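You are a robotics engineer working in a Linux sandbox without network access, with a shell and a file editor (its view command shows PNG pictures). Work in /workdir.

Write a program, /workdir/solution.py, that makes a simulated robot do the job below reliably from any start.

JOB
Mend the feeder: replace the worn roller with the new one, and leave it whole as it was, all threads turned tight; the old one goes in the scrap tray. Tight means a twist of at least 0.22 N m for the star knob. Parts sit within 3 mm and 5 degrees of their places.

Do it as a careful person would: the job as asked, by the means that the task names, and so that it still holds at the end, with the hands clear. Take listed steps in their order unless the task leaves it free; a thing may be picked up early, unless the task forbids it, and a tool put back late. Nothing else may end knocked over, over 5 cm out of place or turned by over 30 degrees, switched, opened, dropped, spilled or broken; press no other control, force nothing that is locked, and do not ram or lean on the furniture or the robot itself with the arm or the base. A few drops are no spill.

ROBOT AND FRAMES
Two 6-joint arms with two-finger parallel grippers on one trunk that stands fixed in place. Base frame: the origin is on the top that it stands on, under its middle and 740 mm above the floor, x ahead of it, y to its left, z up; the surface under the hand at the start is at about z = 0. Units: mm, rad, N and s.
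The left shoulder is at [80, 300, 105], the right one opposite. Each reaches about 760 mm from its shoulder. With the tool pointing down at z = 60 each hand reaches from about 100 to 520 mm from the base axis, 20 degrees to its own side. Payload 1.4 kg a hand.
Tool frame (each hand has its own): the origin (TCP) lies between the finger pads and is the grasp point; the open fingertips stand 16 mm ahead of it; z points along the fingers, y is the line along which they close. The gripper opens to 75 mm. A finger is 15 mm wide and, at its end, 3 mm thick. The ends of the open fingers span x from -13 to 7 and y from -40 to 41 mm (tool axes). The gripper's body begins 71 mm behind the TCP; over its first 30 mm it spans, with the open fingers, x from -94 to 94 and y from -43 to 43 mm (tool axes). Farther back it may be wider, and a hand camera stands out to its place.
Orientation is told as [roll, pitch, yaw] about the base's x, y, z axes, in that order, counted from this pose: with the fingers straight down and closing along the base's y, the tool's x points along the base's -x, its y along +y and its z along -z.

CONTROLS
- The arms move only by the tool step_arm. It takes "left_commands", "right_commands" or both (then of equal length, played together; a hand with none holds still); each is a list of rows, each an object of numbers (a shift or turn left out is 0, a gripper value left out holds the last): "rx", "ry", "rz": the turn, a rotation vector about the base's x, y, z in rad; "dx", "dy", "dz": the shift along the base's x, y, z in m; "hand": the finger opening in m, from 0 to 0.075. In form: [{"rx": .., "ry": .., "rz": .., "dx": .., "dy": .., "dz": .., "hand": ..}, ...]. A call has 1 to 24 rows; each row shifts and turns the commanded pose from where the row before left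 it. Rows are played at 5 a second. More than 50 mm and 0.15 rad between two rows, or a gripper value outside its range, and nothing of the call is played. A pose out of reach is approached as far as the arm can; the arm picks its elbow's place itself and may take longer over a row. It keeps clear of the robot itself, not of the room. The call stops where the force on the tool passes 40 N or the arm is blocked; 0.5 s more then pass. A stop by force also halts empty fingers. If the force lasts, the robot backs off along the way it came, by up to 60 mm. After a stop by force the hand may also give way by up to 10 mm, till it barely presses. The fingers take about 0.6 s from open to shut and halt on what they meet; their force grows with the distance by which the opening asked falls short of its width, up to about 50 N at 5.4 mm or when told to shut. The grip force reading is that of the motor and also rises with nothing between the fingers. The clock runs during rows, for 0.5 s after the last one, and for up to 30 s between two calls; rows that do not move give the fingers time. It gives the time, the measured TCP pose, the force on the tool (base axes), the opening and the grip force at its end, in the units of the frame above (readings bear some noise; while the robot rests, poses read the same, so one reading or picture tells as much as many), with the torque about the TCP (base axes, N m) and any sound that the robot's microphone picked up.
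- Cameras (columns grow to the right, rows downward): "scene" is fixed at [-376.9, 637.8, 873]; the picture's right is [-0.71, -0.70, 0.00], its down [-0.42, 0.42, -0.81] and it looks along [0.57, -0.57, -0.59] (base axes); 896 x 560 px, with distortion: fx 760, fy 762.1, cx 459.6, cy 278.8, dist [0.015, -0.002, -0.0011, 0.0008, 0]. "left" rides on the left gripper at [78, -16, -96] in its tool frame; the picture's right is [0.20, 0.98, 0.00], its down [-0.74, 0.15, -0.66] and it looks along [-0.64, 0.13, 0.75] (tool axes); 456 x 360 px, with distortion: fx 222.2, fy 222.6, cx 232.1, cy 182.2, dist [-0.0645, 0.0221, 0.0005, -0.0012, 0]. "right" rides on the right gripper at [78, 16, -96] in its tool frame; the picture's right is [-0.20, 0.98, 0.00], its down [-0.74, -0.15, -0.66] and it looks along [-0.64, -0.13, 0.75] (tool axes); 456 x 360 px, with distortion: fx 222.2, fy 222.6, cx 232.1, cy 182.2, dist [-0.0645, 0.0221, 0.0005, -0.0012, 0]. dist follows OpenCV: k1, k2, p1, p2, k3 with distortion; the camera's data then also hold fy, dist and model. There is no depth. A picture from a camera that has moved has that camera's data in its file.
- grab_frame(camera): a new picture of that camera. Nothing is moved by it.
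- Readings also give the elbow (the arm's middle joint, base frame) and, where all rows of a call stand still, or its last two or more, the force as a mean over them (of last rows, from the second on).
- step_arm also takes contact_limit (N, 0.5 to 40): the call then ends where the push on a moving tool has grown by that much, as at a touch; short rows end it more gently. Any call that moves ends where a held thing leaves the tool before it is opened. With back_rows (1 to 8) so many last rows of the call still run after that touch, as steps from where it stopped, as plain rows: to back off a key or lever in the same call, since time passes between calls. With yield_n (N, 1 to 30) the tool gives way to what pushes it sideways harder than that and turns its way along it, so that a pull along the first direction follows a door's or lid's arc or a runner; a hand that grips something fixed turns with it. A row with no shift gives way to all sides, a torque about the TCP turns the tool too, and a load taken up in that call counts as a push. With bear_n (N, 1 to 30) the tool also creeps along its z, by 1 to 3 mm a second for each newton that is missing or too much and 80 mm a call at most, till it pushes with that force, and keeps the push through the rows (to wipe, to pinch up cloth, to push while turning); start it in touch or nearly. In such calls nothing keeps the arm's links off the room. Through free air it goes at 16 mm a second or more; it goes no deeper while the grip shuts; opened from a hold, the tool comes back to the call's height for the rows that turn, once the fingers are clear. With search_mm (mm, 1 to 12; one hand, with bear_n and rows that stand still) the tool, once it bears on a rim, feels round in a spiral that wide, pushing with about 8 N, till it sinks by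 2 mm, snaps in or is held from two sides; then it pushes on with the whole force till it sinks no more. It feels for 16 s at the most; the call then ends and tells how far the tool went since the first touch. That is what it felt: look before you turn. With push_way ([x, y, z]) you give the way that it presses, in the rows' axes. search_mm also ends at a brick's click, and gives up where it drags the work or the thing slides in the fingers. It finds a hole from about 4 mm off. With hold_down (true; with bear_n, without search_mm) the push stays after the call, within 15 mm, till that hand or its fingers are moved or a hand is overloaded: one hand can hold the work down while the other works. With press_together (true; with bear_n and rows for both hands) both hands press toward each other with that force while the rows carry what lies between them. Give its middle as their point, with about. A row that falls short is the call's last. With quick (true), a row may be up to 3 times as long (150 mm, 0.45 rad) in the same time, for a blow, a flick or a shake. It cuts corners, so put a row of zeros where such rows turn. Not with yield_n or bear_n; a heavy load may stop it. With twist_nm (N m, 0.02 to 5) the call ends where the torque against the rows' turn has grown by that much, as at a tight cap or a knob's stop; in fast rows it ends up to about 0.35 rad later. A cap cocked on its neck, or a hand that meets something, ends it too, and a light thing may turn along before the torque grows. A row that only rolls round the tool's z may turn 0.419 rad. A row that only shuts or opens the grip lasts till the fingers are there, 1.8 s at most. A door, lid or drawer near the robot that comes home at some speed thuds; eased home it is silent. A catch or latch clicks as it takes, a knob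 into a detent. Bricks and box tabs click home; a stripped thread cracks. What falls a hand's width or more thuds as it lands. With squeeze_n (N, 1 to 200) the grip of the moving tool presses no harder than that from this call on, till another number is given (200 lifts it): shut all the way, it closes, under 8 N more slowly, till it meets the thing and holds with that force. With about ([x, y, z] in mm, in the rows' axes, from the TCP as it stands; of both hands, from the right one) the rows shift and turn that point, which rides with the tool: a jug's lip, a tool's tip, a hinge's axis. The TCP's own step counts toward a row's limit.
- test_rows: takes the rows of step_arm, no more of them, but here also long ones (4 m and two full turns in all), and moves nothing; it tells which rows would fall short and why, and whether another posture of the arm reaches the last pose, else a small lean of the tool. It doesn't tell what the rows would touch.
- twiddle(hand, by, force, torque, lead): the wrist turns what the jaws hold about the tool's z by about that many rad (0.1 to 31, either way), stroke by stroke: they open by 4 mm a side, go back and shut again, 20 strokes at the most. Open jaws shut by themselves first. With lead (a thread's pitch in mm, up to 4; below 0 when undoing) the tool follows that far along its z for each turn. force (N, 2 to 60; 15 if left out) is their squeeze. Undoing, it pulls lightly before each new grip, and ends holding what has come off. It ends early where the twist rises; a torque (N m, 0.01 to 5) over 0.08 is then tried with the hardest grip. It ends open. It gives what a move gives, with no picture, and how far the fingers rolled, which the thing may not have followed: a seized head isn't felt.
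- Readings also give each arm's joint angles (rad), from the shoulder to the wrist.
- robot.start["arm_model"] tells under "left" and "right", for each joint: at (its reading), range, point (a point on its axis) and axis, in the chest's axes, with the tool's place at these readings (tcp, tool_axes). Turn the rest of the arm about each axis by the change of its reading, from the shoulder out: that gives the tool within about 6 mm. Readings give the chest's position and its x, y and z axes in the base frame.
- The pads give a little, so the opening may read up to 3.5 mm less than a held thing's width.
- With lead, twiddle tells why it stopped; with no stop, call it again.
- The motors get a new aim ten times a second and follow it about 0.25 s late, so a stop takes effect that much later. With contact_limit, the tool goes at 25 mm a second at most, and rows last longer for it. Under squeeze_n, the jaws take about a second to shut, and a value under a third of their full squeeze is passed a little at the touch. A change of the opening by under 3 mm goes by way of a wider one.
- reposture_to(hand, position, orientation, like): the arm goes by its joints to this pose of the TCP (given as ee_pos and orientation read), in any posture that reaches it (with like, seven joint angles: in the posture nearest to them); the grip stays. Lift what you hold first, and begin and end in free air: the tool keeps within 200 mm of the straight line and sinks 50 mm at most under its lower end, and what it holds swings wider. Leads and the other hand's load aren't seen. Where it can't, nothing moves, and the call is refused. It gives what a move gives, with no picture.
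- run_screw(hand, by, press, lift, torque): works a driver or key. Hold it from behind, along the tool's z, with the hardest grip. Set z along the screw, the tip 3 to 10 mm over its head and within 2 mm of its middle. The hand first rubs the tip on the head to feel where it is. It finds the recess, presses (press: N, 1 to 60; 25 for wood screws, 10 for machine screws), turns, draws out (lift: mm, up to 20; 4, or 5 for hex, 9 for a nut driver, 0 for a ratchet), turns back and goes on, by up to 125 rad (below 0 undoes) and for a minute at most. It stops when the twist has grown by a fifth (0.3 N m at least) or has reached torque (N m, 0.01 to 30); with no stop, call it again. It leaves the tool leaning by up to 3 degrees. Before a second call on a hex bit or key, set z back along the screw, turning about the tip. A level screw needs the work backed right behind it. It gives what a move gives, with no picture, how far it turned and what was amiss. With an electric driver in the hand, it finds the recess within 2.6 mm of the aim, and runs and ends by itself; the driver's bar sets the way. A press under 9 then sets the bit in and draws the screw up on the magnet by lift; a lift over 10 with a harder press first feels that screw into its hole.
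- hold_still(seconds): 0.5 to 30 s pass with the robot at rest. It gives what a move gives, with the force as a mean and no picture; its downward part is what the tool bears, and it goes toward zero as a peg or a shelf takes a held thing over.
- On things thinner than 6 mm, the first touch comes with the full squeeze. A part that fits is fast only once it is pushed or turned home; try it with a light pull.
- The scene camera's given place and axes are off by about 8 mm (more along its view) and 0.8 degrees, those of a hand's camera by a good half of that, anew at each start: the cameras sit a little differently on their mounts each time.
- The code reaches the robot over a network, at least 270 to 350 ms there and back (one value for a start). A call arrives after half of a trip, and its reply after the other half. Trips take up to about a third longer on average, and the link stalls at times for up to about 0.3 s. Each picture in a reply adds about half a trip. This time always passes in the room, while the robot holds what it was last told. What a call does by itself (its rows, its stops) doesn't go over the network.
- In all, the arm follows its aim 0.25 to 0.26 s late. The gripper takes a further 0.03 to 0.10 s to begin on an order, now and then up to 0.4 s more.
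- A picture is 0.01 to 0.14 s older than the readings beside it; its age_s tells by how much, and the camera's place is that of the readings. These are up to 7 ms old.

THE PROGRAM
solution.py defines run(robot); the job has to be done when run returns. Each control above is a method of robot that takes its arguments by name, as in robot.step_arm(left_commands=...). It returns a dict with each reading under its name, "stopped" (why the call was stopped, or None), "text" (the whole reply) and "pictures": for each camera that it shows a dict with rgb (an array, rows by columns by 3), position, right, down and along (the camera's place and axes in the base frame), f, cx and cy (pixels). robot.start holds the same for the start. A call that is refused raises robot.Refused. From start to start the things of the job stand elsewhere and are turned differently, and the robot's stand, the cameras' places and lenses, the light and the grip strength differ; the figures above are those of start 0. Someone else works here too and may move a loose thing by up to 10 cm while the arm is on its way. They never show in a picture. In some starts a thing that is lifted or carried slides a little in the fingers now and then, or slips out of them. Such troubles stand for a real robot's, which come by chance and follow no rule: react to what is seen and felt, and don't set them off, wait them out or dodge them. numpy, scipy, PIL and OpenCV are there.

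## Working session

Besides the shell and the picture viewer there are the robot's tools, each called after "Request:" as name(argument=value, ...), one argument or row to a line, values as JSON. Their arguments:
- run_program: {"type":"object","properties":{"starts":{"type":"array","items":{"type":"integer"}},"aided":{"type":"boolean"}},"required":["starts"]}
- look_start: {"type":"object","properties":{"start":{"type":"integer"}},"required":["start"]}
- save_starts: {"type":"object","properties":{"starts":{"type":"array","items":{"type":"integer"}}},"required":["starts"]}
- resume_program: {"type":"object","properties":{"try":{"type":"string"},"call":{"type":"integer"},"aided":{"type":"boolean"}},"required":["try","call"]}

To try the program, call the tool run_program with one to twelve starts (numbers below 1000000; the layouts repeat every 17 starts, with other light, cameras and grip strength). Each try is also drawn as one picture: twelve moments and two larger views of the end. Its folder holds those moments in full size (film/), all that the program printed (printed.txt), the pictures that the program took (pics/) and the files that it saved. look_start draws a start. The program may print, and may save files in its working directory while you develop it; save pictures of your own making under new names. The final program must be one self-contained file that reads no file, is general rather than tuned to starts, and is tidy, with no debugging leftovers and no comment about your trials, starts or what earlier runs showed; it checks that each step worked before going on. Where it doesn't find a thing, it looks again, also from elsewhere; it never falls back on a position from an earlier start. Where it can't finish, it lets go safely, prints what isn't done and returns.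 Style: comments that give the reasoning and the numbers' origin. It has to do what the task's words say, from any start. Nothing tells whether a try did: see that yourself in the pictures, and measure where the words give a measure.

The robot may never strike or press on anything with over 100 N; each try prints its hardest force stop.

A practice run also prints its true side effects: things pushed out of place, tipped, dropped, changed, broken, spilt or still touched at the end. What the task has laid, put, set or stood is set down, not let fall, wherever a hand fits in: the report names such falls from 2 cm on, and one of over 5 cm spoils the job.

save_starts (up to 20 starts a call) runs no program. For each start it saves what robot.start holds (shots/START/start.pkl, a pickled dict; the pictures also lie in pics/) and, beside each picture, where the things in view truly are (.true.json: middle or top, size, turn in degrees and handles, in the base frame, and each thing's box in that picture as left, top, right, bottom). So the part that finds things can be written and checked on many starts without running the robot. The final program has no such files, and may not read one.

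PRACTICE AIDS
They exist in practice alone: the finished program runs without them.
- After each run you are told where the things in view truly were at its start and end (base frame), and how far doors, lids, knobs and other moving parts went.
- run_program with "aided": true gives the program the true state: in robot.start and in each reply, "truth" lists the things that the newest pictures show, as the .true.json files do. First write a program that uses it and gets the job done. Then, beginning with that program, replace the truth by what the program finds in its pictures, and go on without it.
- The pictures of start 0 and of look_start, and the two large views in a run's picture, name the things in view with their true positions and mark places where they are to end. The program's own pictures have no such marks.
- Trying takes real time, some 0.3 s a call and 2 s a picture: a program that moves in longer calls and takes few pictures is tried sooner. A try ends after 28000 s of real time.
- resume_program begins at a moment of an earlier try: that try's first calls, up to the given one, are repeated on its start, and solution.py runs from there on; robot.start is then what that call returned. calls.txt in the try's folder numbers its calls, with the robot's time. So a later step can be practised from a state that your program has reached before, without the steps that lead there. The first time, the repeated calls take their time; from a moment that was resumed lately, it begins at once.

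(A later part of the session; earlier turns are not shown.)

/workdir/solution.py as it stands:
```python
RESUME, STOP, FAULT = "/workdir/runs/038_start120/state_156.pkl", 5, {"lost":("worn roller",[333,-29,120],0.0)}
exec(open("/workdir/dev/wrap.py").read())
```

```bash
cd /workdir/dev; cat parts/40_fit.py; awk 'length>120{print FILENAME":"FNR": "$0}' parts/*.py head.txt | sed 's/parts\///'
```

```text
# ---------------------------------------------------------------- fitting shapes to pictures

def cast(view, items, pixels):
    """For each pixel the distance to what it sees, and that solid's number in the list of
    (item, solid) pairs that is returned with them. -1 stands for the bench, which counts as far off:
    it must not hide a thing that has been put a little too low."""
    rays = unit(view.rays(pixels)) @ view.T[:3, :3].T
    origin = view.T[:3, 3]
    depth, seen, pairs = np.full(len(pixels), 1e6), np.full(len(pixels), -1), []
    for item in items:
        local_origin, local_rays = apply(inv(item.T), origin), rays @ item.T[:3, :3]
        for solid in item.solids:
            distance = solid.hit(local_origin, local_rays)
            nearer = distance < depth
            depth[nearer], seen[nearer] = distance[nearer], len(pairs)
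            pairs.append((item, solid))
    return depth, seen, pairs


def outline(view, item, solid, step):
    """Points (base frame) along a solid's silhouette, with their pixels and outward normals."""
    local = apply(inv(view.T) @ item.T, solid.points)
    if local[:, 2].min() < 5:
        return None
    flat = local[:, :2] / local[:, 2:]
    a = cv2.convexHull(flat.astype(np.float32), returnPoints=False)[:, 0]
    b = np.roll(a, -1)
    lengths = np.linalg.norm(flat[b] - flat[a], axis=1) * view.K[0, 0] + 1e-9
    ends = np.r_[0, np.cumsum(lengths)]
    count = int(np.clip(ends[-1] / step, 10, 600))
    along = (np.arange(count) + 0.5) * ends[-1] / count
    k = np.searchsorted(ends, along) - 1
    a, b, share = a[k], b[k], (along - ends[k]) / lengths[k]
    share = share * local[a, 2] / (share * local[a, 2] + (1 - share) * local[b, 2])   # undoes the perspective
    run = solid.points[b] - solid.points[a]
    points = apply(item.T, solid.points[a] + share[:, None] * run)
    pixels = view.project(points)
    tangent = unit(view.project(points + 0.1 * unit(run) @ item.T[:3, :3].T) - pixels)
    keep = view.inside(pixels, 4)
    return points[keep], pixels[keep], np.column_stack([tangent[:, 1], -tangent[:, 0]])[keep]


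def contrast(inner, outer):
    """The change of colour to expect from one material to another. Brightness counts only at
    black and white things: on the others it is mostly shading."""
    low, high, a, b = np.array(MATERIALS[outer][:4]) - np.array(MATERIALS[inner][:4])
    telling = {inner, outer} & {"black", "white"} and not {inner, outer} & {"blue", "worn", "brass", "red"}
    return np.array([0.35 * np.clip((low + high) / 2, -1, 1) if telling else 0.0, a, b])


def visible_edges(view, targets, items, step):
    """The stretches of the targets' outlines that nothing hides and that part two colours."""
    found = [(item, solid, outline(view, item, solid, step)) for item in targets for solid in item.solids]
    found = [entry for entry in found if entry[2] is not None and len(entry[2][0])]
    if not found:
        return None
    points, pixels, normals = (np.vstack([entry[2][k] for entry in found]) for k in range(3))
    depth, seen, pairs = cast(view, items, np.vstack([pixels + k * normals for k in (-0.8, 0.8, 3.0)]))
    depth, seen = depth.reshape(3, -1), seen.reshape(3, -1)
    own = np.concatenate([[pairs.index((item, solid))] * len(line[0]) for item, solid, line in found])
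    names = list(MATERIALS)
    kind = np.array([names.index(solid.material) for _, solid in pairs] + [names.index("bench")])
    of_hand = np.array([item.name == "robot" for item, _ in pairs] + [False])
    table = np.array([[contrast(inner, outer) for outer in names] for inner in names])
    change = table[kind[own], kind[seen[1]]]
    keep = ((seen[0] == own) & (depth[1] > depth[0] - 6) & (kind[seen[1]] == kind[seen[2]]) & ~of_hand[seen[2]]
            & (np.linalg.norm(change, axis=1) > 0.13))
    return (points[keep], pixels[keep], normals[keep], change[keep]) if keep.sum() >= 6 else None


def find_edges(view, pixels, normals, change, reach):
    """How far out along each normal the expected edge lies (px), and whether there is one."""
    steps = np.arange(-reach - 2, reach + 2.01, 0.5)
    lines = pixels[:, None] + steps[None, :, None] * normals[:, None]
    side = np.column_stack([-normals[:, 1], normals[:, 0]])[:, None]
    both = np.dstack([view.rgb.astype(np.float32)]), view.colour
    rgb, colour = ((sample(image, lines - side) + sample(image, lines) + sample(image, lines + side)) / 3
                   for image in both)
    slope = rgb[:, 4:-2] - rgb[:, 2:-4]
    grey = slope.mean(2)
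    slope = np.sqrt(grey ** 2 + 3 * ((slope - grey[..., None]) ** 2).sum(2))   # hue counts more than shading
    across = (colour[:, 7:-1] + colour[:, 8:] - colour[:, 1:-7] - colour[:, :-8]) * [0.175, 0.5, 0.5]
    agree = np.clip((across * change[:, None]).sum(2) / (change ** 2).sum(1)[:, None], 0, 0.8)
    before, here, after, steps = slope[:, :-2], slope[:, 1:-1], slope[:, 2:], steps[4:-4]
    score = agree * np.sqrt(np.minimum(here, 40)) * np.exp(-0.5 * (steps / reach) ** 2)
    score[(here < before) | (here < after) | (here < 3) | (agree < 0.25)] = 0
    best = np.arange(len(pixels)), score.argmax(1)
    bend = np.minimum(before[best] - 2 * here[best] + after[best], -1e-6)
    return steps[best[1]] + 0.25 * (before[best] - after[best]) / bend, score[best] > 0


def twist_pose(twist, pivot):
    """The motion that shifts by twist[:3] and turns by twist[3:] about the pivot."""
    R = rot(twist[3:])
    return pose(R, pivot + twist[:3] - R @ pivot)


def twist_of(motion, pivot):
    return np.r_[apply(motion, pivot) - pivot, rotvec(motion[:3, :3])]


class Fit:
    """What a picture tells of a pose: the share of the outline that was found in it, how many points
    that are, and the information (inverse covariance) on a twist about the pivot. least is that share
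    for the level shift that is borne out the worst: a bar that has slid lengthwise keeps its long edges."""
    share, least, count, info = 0.0, 0.0, 0, np.zeros((6, 6))


def align(view, targets, items, pivot, spread, reaches, start=None, camera=False, step=3.0):
    """Moves the targets (or, with camera, the camera and the items that ride with it) till
    their outlines lie on the picture's edges. spread is the covariance of that motion as a twist
    about the pivot, and start the twist by which they have been moved already."""
    fit, prior = Fit(), np.linalg.inv(spread)
    done = np.eye(4) if start is None else twist_pose(start, pivot)
    for reach in reaches:
        edges = visible_edges(view, targets, items, step)
        if edges is None:
            return Fit()
        points, pixels, normals, change = edges
        offset, found = find_edges(view, pixels, normals, change, reach)
        rates = np.empty((len(points), 6))
        for k in range(6):
            nudge = np.eye(6)[k] * (0.05 if k < 3 else 5e-4)
            moved = view.project(apply(twist_pose(-nudge if camera else nudge, pivot), points))
            rates[:, k] = ((moved - pixels) * normals).sum(1) / nudge[k]
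        # Edges are found to 0.3 px, but some ten neighbours share an error, so each counts as 1 px.
        so_far, twist = twist_of(done, pivot), np.zeros(6)
        for scale in np.geomspace(max(reach, 1.0), max(0.5, reach / 5), 6):
            weight = found / (1 + ((offset - rates @ twist) / scale) ** 2)
            info = rates.T @ (rates * weight[:, None])
            twist = np.linalg.solve(info + prior, rates.T @ (weight * offset) - prior @ so_far)
        motion = twist_pose(twist, pivot)
        done = motion @ done
        if camera:
            view.T = motion @ view.T
        for item in items:
            if item.name in RIDING if camera else item in targets:
                item.T = motion @ item.T
        good = found & (np.abs(offset - rates @ twist) < 1.0)
        fit.share, fit.count, fit.info = good.mean(), int(good.sum()), info
    ways = np.linspace(0, np.pi, 36, endpoint=False)
    telling = (rates[:, :2] @ [np.cos(ways), np.sin(ways)]) ** 2
    fit.least = (telling[good].sum(0) / (telling.sum(0) + 1e-9)).min()
    return fit


def likeness_map(view, material, hidden, cell):
    """How much each cell of the picture speaks for (over 0) or against a material."""
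    value = likeness(view.colour, material).astype(np.float32)
    value = cv2.resize(value, (view.width // cell, view.height // cell), interpolation=cv2.INTER_AREA)
    return np.where(hidden, 0, np.minimum(value, 0.6) - 0.2).astype(np.float32)


def cells(view, cell, border=0):
    rows, columns = view.height // cell + 2 * border, view.width // cell + 2 * border
    grid = np.stack(np.meshgrid(np.arange(columns), np.arange(rows)), -1)
    return ((grid - border + 0.5) * cell - 0.5).reshape(-1, 2), (rows, columns)


def rough_turn(view, targets, items, span, cell=4):
    """The turn of a hand's camera (base axes), within span px, that best lays the targets' colours
    on the picture's. From afar a wrong place of the camera looks the same as a turn."""
    border = int(np.ceil(span / cell))
    pixels, shape = cells(view, cell)
    _, seen, _ = cast(view, [item for item in items if item.name in RIDING], pixels)
    hidden = (seen >= 0).reshape(shape)
    pixels, shape = cells(view, cell, border)
    _, seen, pairs = cast(view, [item for item in items if item.name not in RIDING], pixels)
    worth = {"blue": 2.0, "green": 1.0, "black": 1.5, "alu": 0.7, "white": 1.5, "worn": 2.0}
    layers = {m: np.array([item in targets and solid.material == m for item, solid in pairs] + [False])[seen]
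              .reshape(shape) * np.float32(w) for m, w in worth.items()}
    around = cv2.dilate((sum(layers.values()) > 0).astype(np.uint8), np.ones((7, 7), np.uint8))
    layers["bench"] = (around * (seen < 0).reshape(shape)).astype(np.float32) * 0.7
    maps = {m: likeness_map(view, m, hidden, cell) for m in layers}
    centre = (view.K[:2, 2] + 0.5) / cell - 0.5 + border
    best = (-np.inf, None)
    for roll in np.radians([0, -3, 3, -6, 6]):
        warp = cv2.getRotationMatrix2D(tuple(centre), np.degrees(roll), 1.0)
        score = sum(cv2.matchTemplate(cv2.warpAffine(layers[m], warp, shape[::-1]), maps[m], cv2.TM_CCORR)
                    for m in layers)
        _, top, _, at = cv2.minMaxLoc(score)
        if top > best[0]:
            best = top, (np.array(at) - border) * cell, roll, warp
    # The turn that carries the layers' pixels to where they were found, fitted over those pixels.
    _, shift, roll, warp = best
    was = pixels[(around > 0).ravel()][::7]
    if len(was) < 3:
        return np.zeros(3)
    now = ((((was + 0.5) / cell - 0.5 + border) @ warp[:, :2].T + warp[:, 2]) - border + 0.5) * cell - 0.5 - shift
    turn = Rotation.align_vectors(unit(view.rays(was)), unit(view.rays(now)))[0].as_rotvec()
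    return view.T[:3, :3] @ turn


def fit_mount(shots, mount, mirrored):
    """The camera's pose in the tool frame, from the fingers' outlines in pictures at known openings.
    The given mount is some 5 mm off, which would go straight into every grip."""
    flip = np.array([1, -1 if mirrored else 1, 1])

    def lines(width):
        points, runs, sides = [], [], []
        for side, line in FINGER_LINES.items():
            for k, count in enumerate((12, 7, 2, 4, 14)[:5 if width > 60 else 3]):
                share = (np.arange(count) + 0.5) / count * (0.8 if k == 4 else 0.86) + (0 if k == 4 else 0.07)
                points.append(line[k] + [0, side * width / 2, 0] + share[:, None] * (line[k + 1] - line[k]))
                runs += [unit(line[k + 1] - line[k])] * count
                sides += [-side * flip[1]] * count
        return np.vstack(points) * flip, np.array(runs) * flip, np.array(sides)

    prior = np.diag([1 / 4.0 ** 2] * 3 + [1 / 0.004 ** 2] * 3)
    total, share = np.zeros(6), 0.0
    for reach in (22, 16, 10, 6, 4, 3, 2):
        rates, offsets = [], []
        for view, width in shots:
            points, runs, sides = lines(width)
            at = lambda twist: view.pixels(apply(inv(twist_pose(twist, mount[:3, 3]) @ mount), points))
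            pixels = at(total)
            tangent = unit(view.pixels(apply(inv(twist_pose(total, mount[:3, 3]) @ mount), points + 0.1 * runs)) - pixels)
            normals = np.column_stack([tangent[:, 1], -tangent[:, 0]]) * sides[:, None]
            offset, found = find_edges(view, pixels, normals, np.tile([0.3, 0.03, -0.03], (len(points), 1)), reach)
            nudges = np.diag([0.05] * 3 + [5e-4] * 3)
            rates.append(np.column_stack([((at(total + n) - pixels) * normals).sum(1) / n.sum() for n in nudges])[found])
            offsets.append(offset[found])
        rates, offsets, twist = np.vstack(rates), np.concatenate(offsets), np.zeros(6)
        for scale in np.geomspace(reach, max(0.4, reach / 5), 6):
            weight = 2 / (1 + ((offsets - rates @ twist) / scale) ** 2)
            twist = np.linalg.solve(rates.T @ (rates * weight[:, None]) + prior,
                                    rates.T @ (weight * offsets) - prior @ total)
        total = total + twist
        share = (np.abs(offsets - rates @ twist) < 1).sum() / sum(len(lines(width)[0]) for _, width in shots)
    return twist_pose(total, mount[:3, 3]) @ mount, share
40_fit.py:218:             tangent = unit(view.pixels(apply(inv(twist_pose(total, mount[:3, 3]) @ mount), points + 0.1 * runs)) - pixels)
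40_fit.py:222:             rates.append(np.column_stack([((at(total + n) - pixels) * normals).sum(1) / n.sum() for n in nudges])[found])
45_find.py:42:         count, labels = cv2.connectedComponents(cv2.morphologyEx(near.astype(np.uint8), cv2.MORPH_OPEN, np.ones((2, 2))))
45_find.py:44:         sums = [np.bincount(labels.ravel(), (area * value).ravel(), count)[1:] for value in (1, *places.transpose(2, 0, 1))]
45_find.py:72:         self.telling = view.inside(self.pixels) & ~widen(known == "robot", 2) & ~(accounted_for(colour, known, 2) & (own > 0.5))
45_find.py:133:     return np.dstack([2 * (inside - outside), np.where(widen(known == "robot", 2), 0, np.minimum(depth, 2000))]).astype(np.float32)
45_find.py:141:     swarm = np.r_[last[:2, 3], yaw_of(last), 0, 0, 0.5] + random.uniform(-1, 1, (30000, 6)) * [130, 130, 1.6, 14, 14, 0.5]
50_arm.py:42:         self.in_hand = self.taken_as = self.settled_as = None      # its pose in the tool: now, at first, since it last slid
50_arm.py:270:         ends = np.vstack([self.foot, joints[1:3], joints[2] + 60 * bend * np.sign(bend[2]), joints[3:]])      # the forearm is cranked
60_bench.py:102:         """Fits the leaflet's footprint, with a bare rim before and beside it, into the bench that was never seen bare."""
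60_bench.py:142:         return np.where(self.from_robot < 55, 1000, cv2.dilate(top, cv2.getStructuringElement(cv2.MORPH_ELLIPSE, (size, size))))
60_bench.py:163:         return sum(np.linalg.norm((tool - met)[:2, 3]) < 25 and abs(wrap(yaw_of(tool) - yaw_of(met))) < 0.5 for met in self.met)
70_scout.py:39:                 away = (apply(arm.true(), arm.skin(arm.width()))[:, None] - self.bench.pillars).reshape(-1, 3) * [1, 1, 0]
70_scout.py:158:             arm.move(shifted(arm.true(), max(175 - arm.true()[2, 3], 0) * UP))      # the hands start lower than the knobs
70_scout.py:229:             """The leaflet's drawings look like the parts, so it counts against a guess to be far from the last place."""
80_handle.py:52:         return [(0.02 * back + 0.05 * abs(slant) + abs(x) / 200, shifted(upper_side, [x, 0, 0]) @ hold_on(BAR, turn, slant, back))
80_handle.py:59:     return [(0.02 * back + 0.05 * abs(slant), inv(part.T) @ tool_pose(middle, yaw, slant) @ pose(None, -GRIP_POINT - back * UP))
80_handle.py:64:     """Whether a part can be lifted in a hold. The pads let the bar tip from 0.3 N m on; 60 mm off its middle make 0.18."""
80_handle.py:82:         for T, hold in sorted(pairs, key=lambda pair: roll(pair[0] @ pair[1]) + np.pi * self.bench.mishaps(pair[0] @ pair[1])):
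80_handle.py:84:             if (tool[2, 2] < -0.68 and (abs(tool[2, 1]) < 0.2 or kind is BAR) and roll(tool) < 2.0 and arm.distance(T[:3, 3]) < 640
80_handle.py:107:                 pairs = [(part.T, hold_on(kind, turn, lean, back)) for turn in np.arange(0, 6.28, max(kind.period, ANY_YAW[1]))]
80_handle.py:132:                         if any(self.resting_pose(arm, part, hold, target, heights, True) is not None for target in targets):
80_handle.py:139:         return [Target(place, arm.heading(place) + np.radians([75, -75, 90, -90]), lean=lean) for lean in leans for place, _ in spots]
80_handle.py:142:         return [Target(place, [yaw_of(part.T)], tilt=np.pi / 2 * on_side(part.T)) for place in self.bench.ways_out(part)]
80_handle.py:162:             upright_plan = direct or part.standing() and self.plan(part, lambda arm: self.parking(part, self.arms), self.arms)
80_handle.py:260:             self.release(arm, "seated" if part.kind is KNOB and was[2, 3] > KNOB_SEAT + 4 else state)      # on its thread still
80_handle.py:341:         twists = [np.r_[3 * np.sqrt(k / 23) * rot(0.9 * k * UP)[:, 0], 0.012 * np.sin(0.55 * k) * UP] for k in range(1, 24)]
85_knob.py:37:         return [(self.arm.as_read(self.knob_at(yaw, self.height() + pitch * (yaw - start) / (2 * np.pi)) @ self.hold), width)
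85_knob.py:90:             for half, lean in [(half, lean) for half in np.radians([90, 60, 30]) for lean in (0, 0.09, 0.17, 0.26, 0.35)]:
90_job.py:45:                 values += list(suits(sample(view.colour, pixels[seen == pairs.index((roller, roller.solids[0]))]), "blue"))
90_job.py:71:         return [Target(apply(self.tray.T, [x, y, TRAY_FLOOR])) for x, y in ((0, 0), (18, 18), (18, -18), (-18, 18), (-18, -18))]
90_job.py:122:             except (Trouble, ArithmeticError, ValueError, cv2.error) as trouble:      # the last three: a fit without data
90_job.py:139:         return steps + [(f"put on the {part.name}", self.put_on, part) for part in [self.new, self.collar, bar] + knobs[::-1]]
```

```bash
cd /workdir; ls dev dev/parts; wc -l dev/parts/*.py; awk 'length>120 {print FILENAME": "FNR": "length}' dev/parts/*.py; cat dev/dev.sh; cat dev/build.py; cat dev/head.txt
```

```text
dev:
Ts.pkl
Ts2.pkl
__pycache__
build.py
dev.sh
ed.py
fits.pkl
head.txt
lib.py
many.sh
many2.sh
mock.py
mont.py
parts
parts_013
parts_014
parts_015
parts_016
parts_018
parts_024
parts_026
parts_032
parts_034
parts_041
replay.py
spy.py
t_b.py
t_ba.py
t_ba2.py
t_bar.py
t_bar2.py
t_bar3.py
t_bc.py
t_cmd.py
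t_col.py
t_crop.py
t_err.py
t_err2.py
t_find.py
t_find2.py
t_fing.py
t_fit.py
t_held.py
t_lay.py
t_loc.py
t_m2.py
t_model.py
t_mount.py
t_play.py
t_play2.py
t_reach.py
t_reach2.py
t_rect.py
t_refit.py
t_self.py
t_show.py
t_steer.py
t_steer2.py
t_tray.py
t_tray4.py
t_tray5.py
t_tray6.py
t_tri.py
t_trk.py
t_truth.py
t_v1.py
t_z.py
wrap.py
xlib.py
xlib2.py
xlib3.py

dev/parts:
10_geom.py
20_cam.py
30_model.py
40_fit.py
45_find.py
50_arm.py
60_bench.py
70_scout.py
80_handle.py
85_knob.py
90_job.py
   138 dev/parts/10_geom.py
   101 dev/parts/20_cam.py
   175 dev/parts/30_model.py
   231 dev/parts/40_fit.py
   184 dev/parts/45_find.py
   302 dev/parts/50_arm.py
   253 dev/parts/60_bench.py
   326 dev/parts/70_scout.py
   371 dev/parts/80_handle.py
   191 dev/parts/85_knob.py
   155 dev/parts/90_job.py
  2427 total
dev/parts/40_fit.py: 218: 122
dev/parts/40_fit.py: 222: 121
dev/parts/45_find.py: 42: 121
dev/parts/45_find.py: 44: 124
dev/parts/45_find.py: 72: 128
dev/parts/45_find.py: 133: 131
dev/parts/45_find.py: 141: 122
dev/parts/50_arm.py: 42: 124
dev/parts/50_arm.py: 270: 134
dev/parts/60_bench.py: 102: 122
dev/parts/60_bench.py: 142: 128
dev/parts/60_bench.py: 163: 128
dev/parts/70_scout.py: 39: 122
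dev/parts/70_scout.py: 158: 122
dev/parts/70_scout.py: 229: 121
dev/parts/80_handle.py: 52: 130
dev/parts/80_handle.py: 59: 128
dev/parts/80_handle.py: 64: 123
dev/parts/80_handle.py: 82: 127
dev/parts/80_handle.py: 84: 131
dev/parts/80_handle.py: 107: 128
dev/parts/80_handle.py: 132: 124
dev/parts/80_handle.py: 139: 134
dev/parts/80_handle.py: 142: 121
dev/parts/80_handle.py: 162: 126
dev/parts/80_handle.py: 260: 128
dev/parts/80_handle.py: 341: 124
dev/parts/85_knob.py: 37: 125
dev/parts/85_knob.py: 90: 122
dev/parts/90_job.py: 45: 123
dev/parts/90_job.py: 71: 128
dev/parts/90_job.py: 122: 122
dev/parts/90_job.py: 139: 126
#!/bin/bash
# dev.sh [RESUME] [STOP] [FAULT]: makes solution.py the tracing wrapper
printf 'RESUME, STOP, FAULT = %s, %s, %s\nexec(open("/workdir/dev/wrap.py").read())\n' "${1:-None}" "${2:-None}" "${3:-None}" > /workdir/solution.py
import glob,re
text=open('/workdir/dev/head.txt').read()+'\n\n\n'.join(open(f).read().strip('\n') for f in sorted(glob.glob('/workdir/dev/parts/*.py')))+'\n'
compile(text,'solution.py','exec'); open('/workdir/solution.py','w').write(text); print(text.count('\n'),'lines')
"""Mends the feeder: takes off the knobs, the bar and the worn roller's collar, scraps the worn roller, and
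builds it all up again with the new one. Lengths are in mm, angles in rad, poses are 4x4 matrices.

The arms read degrees wrong, so every close picture is fitted to the feeder's known outline and corrects
them. Every step checks its result and can be begun again from the state that it finds."""
```

```bash
cd /workdir; cat -n dev/parts/10_geom.py dev/parts/20_cam.py | sed 's/^ *//' ; cat -n dev/parts/30_model.py | sed 's/^ *//'
```

```text
1	from itertools import chain, combinations, product
2	
3	import numpy as np
4	import cv2
5	from scipy.spatial import ConvexHull
6	from scipy.spatial.distance import cdist
7	from scipy.spatial.transform import Rotation
8	
9	# ---------------------------------------------------------------- poses (4x4, mm and rad)
10	
11	UP = np.array([0.0, 0.0, 1.0])
12	TOOL_DOWN = np.diag([-1.0, 1.0, -1.0])      # the tool's axes at orientation [0, 0, 0]
13	
14	
15	def rot(vector):
16	    return cv2.Rodrigues(np.asarray(vector, float))[0]
17	
18	
19	def rotvec(matrix):
20	    return Rotation.from_matrix(matrix).as_rotvec()
21	
22	
23	def pose(axes=None, place=(0, 0, 0)):
24	    T = np.eye(4)
25	    if axes is not None:
26	        T[:3, :3] = axes
27	    T[:3, 3] = place
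28	    return T
29	
30	
31	def inv(T):
32	    return pose(T[:3, :3].T, -T[:3, :3].T @ T[:3, 3])
33	
34	
35	def apply(T, points):
36	    return np.asarray(points, float) @ T[:3, :3].T + T[:3, 3]
37	
38	
39	def shifted(T, by):
40	    return pose(T[:3, :3], T[:3, 3] + by)
41	
42	
43	def unit(v):
44	    v = np.asarray(v, float)
45	    return v / np.maximum(np.linalg.norm(v, axis=-1, keepdims=True), 1e-12)
46	
47	
48	def wrap(angle, period=2 * np.pi):
49	    return (angle + period / 2) % period - period / 2
50	
51	
52	def tool_pose(place, yaw=0.0, lean=0.0):
53	    """Fingers down, turned by yaw, then leaned about their closing line (over 0: tips away from the camera)."""
54	    return pose(rot(yaw * UP) @ rot([0, -lean, 0]) @ TOOL_DOWN, place)
55	
56	
57	def yaw_of(T):
58	    """A tool's or a part's turn about the vertical, told by its y axis (the line that the grip closes along),
59	    or by its x axis where it is rolled about that by more than any tool pose (63 degrees)."""
60	    return np.arctan2(T[1, 0], T[0, 0]) if abs(T[2, 1]) > 2 * abs(T[2, 2]) else np.arctan2(-T[0, 1], T[1, 1])
61	
62	
63	def on_side(T):
64	    return abs(T[2, 1]) > 0.5
65	
66	
67	def upright(place, yaw=0.0):
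68	    return pose(rot(yaw * UP), place)
69	
70	
71	def tilt_of(T):
72	    return np.arccos(np.clip(T[2, 2], -1, 1))
73	
74	
75	def gap(A, B):
76	    """Shift and turn, both in base axes, that lead from pose A to pose B."""
77	    return B[:3, 3] - A[:3, 3], rotvec(B[:3, :3] @ A[:3, :3].T)
78	
79	
80	# ---------------------------------------------------------------- kinematics
81	
82	class Chain:
83	    """One arm's joints as robot.start["arm_model"] tells them, moved into the base frame."""
84	
85	    def __init__(self, model, chest):
86	        used = [i for i, axis in enumerate(model["axis"]) if np.linalg.norm(axis) > 0.5]
87	        self.used = used
88	        self.rest = np.array(model["at"])[used]
89	        self.range = np.array(model["range"])[used]
90	        self.points = np.array(model["point"])[used] + chest
91	        self.axes = unit(np.array(model["axis"])[used])
92	        u, _, vt = np.linalg.svd(np.array(model["tool_axes"]).T)
93	        self.tool = pose(u @ vt, np.array(model["tcp"]) + chest)
94	
95	    def forward(self, q):
96	        """The tool's pose, and each joint's point and axis."""
97	        R, t = np.eye(3), np.zeros(3)
98	        points, axes = np.empty((6, 3)), np.empty((6, 3))
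99	        for i in range(6):
100	            points[i], axes[i] = R @ self.points[i] + t, R @ self.axes[i]
101	            step = rot(self.axes[i] * (q[i] - self.rest[i]))
102	            t = t + R @ (self.points[i] - step @ self.points[i])
103	            R = R @ step
104	        return pose(R, t) @ self.tool, points, axes
105	
106	    @staticmethod
107	    def jacobian(T, points, axes):
108	        return np.vstack([np.cross(axes, T[:3, 3] - points).T, axes.T])
109	
110	    def first_guess(self, T):
111	        q = self.rest.copy()
112	        offset = T[:3, 3] - self.points[0]
113	        heading = np.arctan2(offset[1], offset[0])
114	        rest = self.tool[:3, 3] - self.points[0]
115	        q[0] += (heading - np.arctan2(rest[1], rest[0])) * self.axes[0, 2]
116	        q[5] += wrap(yaw_of(T) - heading) * np.sign(self.axes[5, 2])
117	        return q
118	
119	    def solve(self, T, near=None):
120	        """Joint angles for a tool pose in the elbow-up posture, ranges not minded; None if too far."""
121	        q = self.first_guess(T) if near is None else near
122	        weight = np.array([1, 1, 1, 200, 200, 200.0])
123	        for _ in range(25):
124	            now, points, axes = self.forward(q)
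125	            miss = np.concatenate(gap(now, T)) * weight
126	            if np.linalg.norm(miss) < 0.05:
127	                return q
128	            J = self.jacobian(now, points, axes) * weight[:, None]
129	            step = np.linalg.solve(J.T @ J + 4 * np.eye(6), J.T @ miss)
130	            q = q + step / max(1.0, np.abs(step).max() / 0.4)
131	        return None
132	
133	    def room(self, q):
134	        """The least way (rad) that any joint has left; below 0 if out of reach."""
135	        return -1.0 if q is None else float(min((q - self.range[:, 0]).min(), (self.range[:, 1] - q).min()))
136	
137	    def rates(self, q):
138	        return self.jacobian(*self.forward(q))
139	
140	# ---------------------------------------------------------------- pictures
141	
142	class View:
143	    """One picture with its lens and its place T (columns: right, down, along)."""
144	
145	    def __init__(self, picture):
146	        self.rgb = np.ascontiguousarray(picture["rgb"])
147	        self.height, self.width = self.rgb.shape[:2]
148	        self.K = np.array([[picture["f"], 0, picture["cx"]],
149	                           [0, picture.get("fy", picture["f"]), picture["cy"]], [0, 0, 1.0]])
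150	        self.dist = np.array(picture.get("dist", np.zeros(5)), float)
151	        u, _, vt = np.linalg.svd(np.array([picture["right"], picture["down"], picture["along"]], float).T)
152	        self.given = pose(u @ vt, picture["position"])
153	        self.T = self.given
154	
155	    def pixels(self, local):
156	        """Pixels of points that are given in the camera's own axes."""
157	        depth = np.maximum(local[..., 2], 1e-3)
158	        x, y = np.clip(local[..., 0] / depth, -3, 3), np.clip(local[..., 1] / depth, -3, 3)
159	        k1, k2, p1, p2, k3 = self.dist
160	        r2 = x * x + y * y
161	        radial = 1 + r2 * (k1 + r2 * (k2 + r2 * k3))
162	        u = x * radial + 2 * p1 * x * y + p2 * (r2 + 2 * x * x)
163	        v = y * radial + p1 * (r2 + 2 * y * y) + 2 * p2 * x * y
164	        return np.stack([u * self.K[0, 0] + self.K[0, 2], v * self.K[1, 1] + self.K[1, 2]], -1)
165	
166	    def project(self, points):
167	        return self.pixels(apply(inv(self.T), points))
168	
169	    def rays(self, pixels):
170	        """Directions through pixels, in the camera's own axes, with a depth of 1."""
171	        flat = cv2.undistortPoints(np.asarray(pixels, float).reshape(-1, 1, 2), self.K, self.dist)[:, 0]
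172	        return np.column_stack([flat, np.ones(len(flat))])
173	
174	    def on_level(self, pixels, z):
175	        """Where the rays through pixels meet the level plane at height z."""
176	        rays = self.rays(pixels) @ self.T[:3, :3].T
177	        reach = (z - self.T[2, 3]) / np.minimum(rays[:, 2], -1e-3)
178	        return self.T[:3, 3] + rays * reach[:, None]
179	
180	    def inside(self, pixels, border=1.0):
181	        u, v = pixels[..., 0], pixels[..., 1]
182	        return (u >= border) & (v >= border) & (u <= self.width - 1 - border) & (v <= self.height - 1 - border)
183	
184	
185	def sample(image, pixels):
186	    """An image's values at any array of pixels, interpolated."""
187	    flat = pixels.reshape(1, -1, 2).astype(np.float32)
188	    parts = [cv2.remap(image, flat[:, i:i + 30000], None, cv2.INTER_LINEAR, borderMode=cv2.BORDER_REPLICATE)[0]
189	             for i in range(0, flat.shape[1], 30000)]
190	    if not parts:
191	        return np.zeros(pixels.shape[:-1] + image.shape[2:], image.dtype)
192	    return np.concatenate(parts).reshape(pixels.shape[:-1] + image.shape[2:])
193	
194	
195	# Each material in log colour, counted from the bench top in the same picture, which cancels the
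196	# light and the camera's cast: least and most brightness, log(R/G), log(B/G), and their spread.
197	MATERIALS = {
198	    "bench": (-1.1, 0.5, 0.00, 0.00, 0.030, 0.040),
199	    "shade": (-2.2, -0.5, 0.02, -0.04, 0.050, 0.070),
200	    "green": (-1.3, 0.3, -0.26, 0.11, 0.055, 0.050),
201	    "blue": (-1.7, 0.3, -0.55, 0.52, 0.130, 0.130),
202	    "red": (-1.6, 0.4, 0.68, 0.14, 0.240, 0.075),
203	    "black": (-2.6, -0.65, -0.14, 0.21, 0.070, 0.080),
204	    "alu": (-0.6, 0.9, -0.13, 0.19, 0.060, 0.070),
205	    "steel": (-1.0, 0.4, -0.15, 0.17, 0.060, 0.070),
206	    "white": (-0.4, 0.9, -0.16, 0.21, 0.040, 0.050),
207	    "worn": (-1.5, 0.1, 0.08, -0.34, 0.070, 0.130),
208	    "brass": (-1.5, 0.4, 0.13, -0.50, 0.090, 0.200),
209	}
210	
211	
212	def log_colour(rgb):
213	    logs = np.log(cv2.GaussianBlur(rgb.astype(np.float32), (0, 0), 0.7) + 8)   # 8 tames the grain in the dark
214	    return np.dstack([logs.mean(2), logs[..., 0] - logs[..., 1], logs[..., 2] - logs[..., 1]])
215	
216	
217	def bench_colour(view, raw):
218	    """The commonest orange among the pixels that look at the bench within the arms' reach."""
219	    grid = np.mgrid[2:view.width:4, 2:view.height:4].reshape(2, -1).T
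220	    spot = view.on_level(grid, 0)
221	    colour = raw[grid[:, 1], grid[:, 0]]
222	    colour = colour[(np.abs(spot[:, 0] - 270) < 250) & (np.abs(spot[:, 1]) < 600) & (colour[:, 0] > 3.8)
223	                    & (colour[:, 2] < -0.03) & (colour[:, 1] < 0.45)]
224	    warmth = colour[:, 1] - colour[:, 2]
225	    if len(colour) < 300 or np.percentile(warmth, 85) < 0.15:
226	        return None
227	    middle = np.median(colour[warmth > np.percentile(warmth, 85) - 0.08], 0)
228	    for width in (0.08, 0.05, 0.04):
229	        near = np.linalg.norm(colour[:, 1:] - middle[1:], axis=1) < width
230	        if near.any():
231	            middle = np.median(colour[near], 0)
232	    return middle
233	
234	
235	def likeness(colour, material):
236	    """From 0 to 1: how well colours suit a material."""
237	    low, high, a, b, spread_a, spread_b = MATERIALS[material]
238	    off = np.maximum(np.maximum(low - colour[..., 0], colour[..., 0] - high), 0) / 0.15
239	    return np.exp(-0.5 * (off ** 2 + ((colour[..., 1] - a) / spread_a) ** 2 + ((colour[..., 2] - b) / spread_b) ** 2))
1	
2	# ---------------------------------------------------------------- shapes
3	
4	class Solid:
5	    """A convex body of one material; the parts are unions of these."""
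6	
7	    def __init__(self, points, material):
8	        hull = ConvexHull(points)
9	        self.points = np.asarray(points, float)[hull.vertices]
10	        self.planes = hull.equations[np.unique(np.round(hull.equations, 3), axis=0, return_index=True)[1]]
11	        self.middle = (self.points.min(0) + self.points.max(0)) / 2
12	        self.radius = np.linalg.norm(self.points - self.middle, axis=1).max()
13	        self.material = material
14	
15	    def hit(self, origin, rays):
16	        """How far each unit ray goes till it enters the body; inf if it misses."""
17	        result = np.full(len(rays), np.inf)
18	        to = self.middle - origin
19	        near = np.flatnonzero(to @ to - (rays @ to) ** 2 < self.radius ** 2)
20	        if len(near):
21	            rate = rays[near] @ self.planes[:, :3].T
22	            rate[np.abs(rate) < 1e-9] = 1e-9
23	            t = -(self.planes[:, :3] @ origin + self.planes[:, 3]) / rate
24	            enter = np.where(rate < 0, t, -np.inf).max(1)
25	            leave = np.where(rate > 0, t, np.inf).min(1)
26	            result[near] = np.where((enter <= leave) & (enter > 0), enter, np.inf)
27	        return result
28	
29	
30	def turned(profile, material, at=(0, 0), sides=32, phase=0.0):
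31	    """A body of revolution about an upright axis, from its (radius, height) pairs."""
32	    angles = phase + np.arange(sides) * 2 * np.pi / sides
33	    return Solid([[at[0] + r * np.cos(a), at[1] + r * np.sin(a), z] for r, z in profile for a in angles], material)
34	
35	
36	def rod(radius, low, high, material, at=(0, 0), bevel=0.0, sides=32):
37	    profile = [(radius, low + bevel), (radius, high - bevel)]
38	    if bevel:
39	        profile += [(radius - bevel, low), (radius - bevel, high)]
40	    return turned(profile, material, at, sides)
41	
42	
43	def block(low, high, material, bevel=0.0):
44	    low, high = np.array(low, float), np.array(high, float)
45	    points = []
46	    for corner in np.ndindex(2, 2, 2):
47	        inward = bevel * (1 - 2 * np.array(corner))
48	        for axis in range(3):
49	            points.append(np.where(corner, high, low) + inward * (np.arange(3) != axis))
50	    return Solid(points, material)
51	
52	
53	def corners(solids):
54	    return np.vstack([solid.points for solid in solids])
55	
56	
57	def skin(solids, step=9.0):
58	    """Points all over the solids: their corners and, on those with few corners, lines between them."""
59	    lines = [np.linspace(a, b, int(np.linalg.norm(b - a) / step) + 2) for solid in solids if len(solid.points) <= 8
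60	             for a, b in combinations(solid.points, 2)]
61	    return np.unique(np.round(np.vstack(lines + [corners(solids)]) * 2) / 2, axis=0)
62	
63	
64	class Item:
65	    """A thing's solids and its pose."""
66	
67	    def __init__(self, name, solids, T):
68	        self.name, self.solids, self.T = name, solids, T
69	
70	
71	class Kind:
72	    """A sort of part. It is gripped along its y, grip_height over its underside, and looks the same
73	    after a turn by period. rests are the tilts (rad, about its x) at which it can lie on a level."""
74	
75	    def __init__(self, solids, period, rests=(0.0,), grip_height=None):
76	        self.solids, self.period, self.grip_height = solids, period, grip_height
77	        self.material, self.skin = solids[0].material, skin(solids)
78	        self.size = np.ptp(self.skin, axis=0)
79	        self.middle = np.array([0, 0, self.size[2] / 2])
80	        self.tilts, self.rests = rests, [self.grounded(pose(rot([tilt, 0, 0]))) for tilt in rests]
81	
82	    def footing(self, T):
83	        """The point under its middle that is as high as its lowest point."""
84	        return np.r_[apply(T, self.middle)[:2], apply(T, self.skin)[:, 2].min()]
85	
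86	    def grounded(self, T):
87	        return shifted(T, -self.footing(T))
88	
89	    def lying(self, rest, step):
90	        """Its poses in one of its rests around the origin, turned in steps of about this size."""
91	        period = self.period if abs(rest[2, 2]) > 0.99 else 2 * np.pi
92	        for yaw in np.linspace(-period / 2, period / 2, max(int(period / step), 1), endpoint=False):
93	            yield upright((0, 0, 0), yaw if period > step else 0.0) @ rest
94	
95	
96	# The feeder's own frame: origin on the bench under the middle shaft, y along the bar, the label
97	# toward -x. All sizes (mm) are measured on the parts from close pictures.
98	SHAFTS, STUDS = (-60.0, 0.0, 60.0), (-115.0, 115.0)
99	ROLLER_SEAT, COLLAR_SEAT, BAR_SEAT, KNOB_SEAT = 22.0, 64.0, 83.0, 97.0
100	PLATE_TOP, SHAFT_TOP, STUD_TOP = 16.3, 95.0, 107.5
101	PITCH, THREAD_TOP = 1.25, 105.0      # M8; a knob takes the thread with its underside at this height
102	ROLLER_STOPS = (ROLLER_SEAT, SHAFT_TOP)
103	
104	FRAME = [block([-49.8, -144.4, 0], [49.8, 144.4, PLATE_TOP], "green", 2.7),
105	         block([-47.2, -50, 16], [-32.9, 50, 16.5], "white")]
106	FRAME += [turned([(6.2, 16), (6.2, 20.7)], "black", (x, y), 6) for x in (-35.9, 35.9) for y in (-134, 134)]
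107	FRAME += [rod(9.8, 16, BAR_SEAT, "steel", (0, y)) for y in STUDS]
108	FRAME += [rod(4, BAR_SEAT, STUD_TOP, "steel", (0, y), 0.7, 16) for y in STUDS]
109	FRAME += [rod(5, 16, SHAFT_TOP, "steel", (0, y), 1.3, 16) for y in SHAFTS]
110	
111	# The loose parts have their origin in the middle of their underside. A grip height leaves the finger
112	# tips, 6 mm below it, clear of what the part stands on. A knob on its side may lean on its hub, at 64 degrees.
113	HUB = [rod(13, 0.0, 0.3, "white"), rod(13, 41.9, 42.2, "white"), rod(6, -0.1, 0.3, "black"), rod(6, 42, 42.3, "black")]
114	HOLES = [rod(5.5 if x in SHAFTS else 4.8, -0.05, 14.05, "black", (x, 0), sides=20) for x in SHAFTS + STUDS]
115	LOBES = [rod(6.5, 13, 26, "black", (12.5 * np.cos(a), 12.5 * np.sin(a)), 1.5, 16) for a in np.arange(6) * np.pi / 3]
116	ROUND = 1e-3
117	ROLLER = Kind([rod(23.9, 0.1, 42.1, "blue", bevel=1.75)] + HUB, ROUND, (0, np.pi / 2), 27)
118	WORN = Kind([turned([(r, 21.1 + end * z) for r, z in ((21.8, 0), (23.9, 14), (23.9, 19.2), (22.2, 21))], "worn")
119	             for end in (1, -1)] + HUB, ROUND, (0, np.pi / 2), 27)
120	COLLAR = Kind([rod(12, 0, 18, "brass")], ROUND, (0, np.pi / 2), 10)
121	BAR = Kind([block([-135, -16, 0], [135, 16, 14], "alu")] + HOLES, np.pi, (0,), 9)
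122	KNOB = Kind([rod(10, 0, 13, "black"), rod(15, 13, 26, "black", bevel=1.5, sides=18)] + LOBES,
123	            np.pi / 3, (0, np.pi, np.radians(64), np.pi / 2), 14)
124	TRAY_FLOOR = 4.0
125	TRAY_WALL = np.array([[x * (half - short), half - inward, z] for half, z in ((61, 0), (64, 35))
126	                      for short, inward in ((6, 0), (3, 3)) for x in (-1, 1)])
127	TRAY = Kind([block([-58, -58, 0], [58, 58, TRAY_FLOOR], "red")]
128	            + [Solid(TRAY_WALL @ rot(k * np.pi / 2 * UP), "red") for k in range(4)], np.pi / 2)
129	
130	# The leaflet on its stand leans back: 420 wide, and from its front edge on 265 high within 135.
131	LEAFLET_WIDTH, LEAFLET_DEPTH, LEAFLET_SLOPE = 420.0, 135.0, 2.0
132	
133	# Where each part sits in the feeder's frame, and the whole feeder as one body to search for.
134	ROLLER_SEATS = [upright([0, y, ROLLER_SEAT]) for y in SHAFTS]
135	COLLAR_SEATS = [upright([0, y, COLLAR_SEAT]) for y in SHAFTS]
136	BAR_SEATS = [upright([0, 0, BAR_SEAT], np.pi / 2)]
137	KNOB_SEATS = [upright([0, y, KNOB_SEAT], np.pi / 2) for y in STUDS]
138	FEEDER = Kind(FRAME + [Solid(apply(seat, solid.points), solid.material) for kind, seats in (
139	    (ROLLER, ROLLER_SEATS), (COLLAR, COLLAR_SEATS), (BAR, BAR_SEATS), (KNOB, KNOB_SEATS))
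140	    for seat in seats for solid in kind.solids[:2]], np.pi)
141	
142	# The left hand's fingers as its camera sees them, measured at several openings: from the root along
143	# the outer edge to the tip and back along the inner edge, y counted from the pad's face. The right
144	# hand is its mirror image.
145	FINGER_LINES = {
146	    -1: np.array([[7.2, -24.6, -56.9], [6.9, -6.4, -12.7], [6.3, -1.9, 15.0], [5.0, 0.7, 15.5],
147	                  [-8.7, 0.8, 12.3], [-59.1, -2.3, -41.6]]),
148	    1: np.array([[7.5, 22.4, -52.7], [7.1, 6.2, -12.4], [6.7, 1.7, 14.4], [4.3, 0.1, 16.5],
149	                 [-6.8, -0.4, 15.2], [-59.2, 3.0, -41.5]]),
150	}
151	# One finger and the gripper's body, a little too large, for what they hide.
152	FINGER = {side: [Solid(np.array([[8, -1, 17], [8, 4, 17], [-10, -1, 17], [-10, 4, 17], [8, -1, -13], [8, 8, -13],
153	                                 [-37, 0, -13]]) * [1, side, 1], "black"),
154	                 Solid(np.array([[8, -1, -13], [8, 8, -13], [-37, 0, -13], [8, 27, -57], [8, 27, -75], [8, 0, -75],
155	                                 [-78, 1, -57], [-78, 27, -57]]) * [1, side, 1], "black")] for side in (-1, 1)}
156	PALM = [block([-90, -66, -95], [14, 66, -65], "black")]
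157	
158	
159	# An arm's foot plate, the post between the arms, and the corners of a ball as thick as their joints.
160	FOOT_PLATE = [block([-30, -102, 0], [46, 102, 1], "black")]
161	POST = Item("robot", [rod(45, 0, 100, "black", sides=12)], np.eye(4))
162	BALL = 45 * unit(np.vstack([np.eye(3), -np.eye(3), np.array(list(np.ndindex(2, 2, 2))) - 0.5]))
163	RIDING = ("robot", "held")      # the names of the items that move with a hand's camera
164	
165	
166	def gripper_items(T, width):
167	    return [Item("robot", PALM, T)] + [Item("robot", FINGER[s], T @ pose(None, [0, s * width / 2, 0])) for s in (-1, 1)]
168	
169	
170	GRIP_POINT = np.array([0.0, 0.0, 10.0])      # in the tool frame, 6 mm short of the finger tips
171	FINGER_SKIN = {side: skin(FINGER[side]) for side in (-1, 1)}
172	# The body as the robot's data give it, up to where only the camera's stalk goes on, and the fingers'
173	# rail, which hangs 22 mm lower on the far side.
174	BODY_SKIN = np.hstack([np.mgrid[-94:16:12j, -45:45:10j, -101:-71:2j].reshape(3, -1),
175	                       np.mgrid[-96:-68:5j, -46:46:13j, -49:-49:1j].reshape(3, -1)]).T
```

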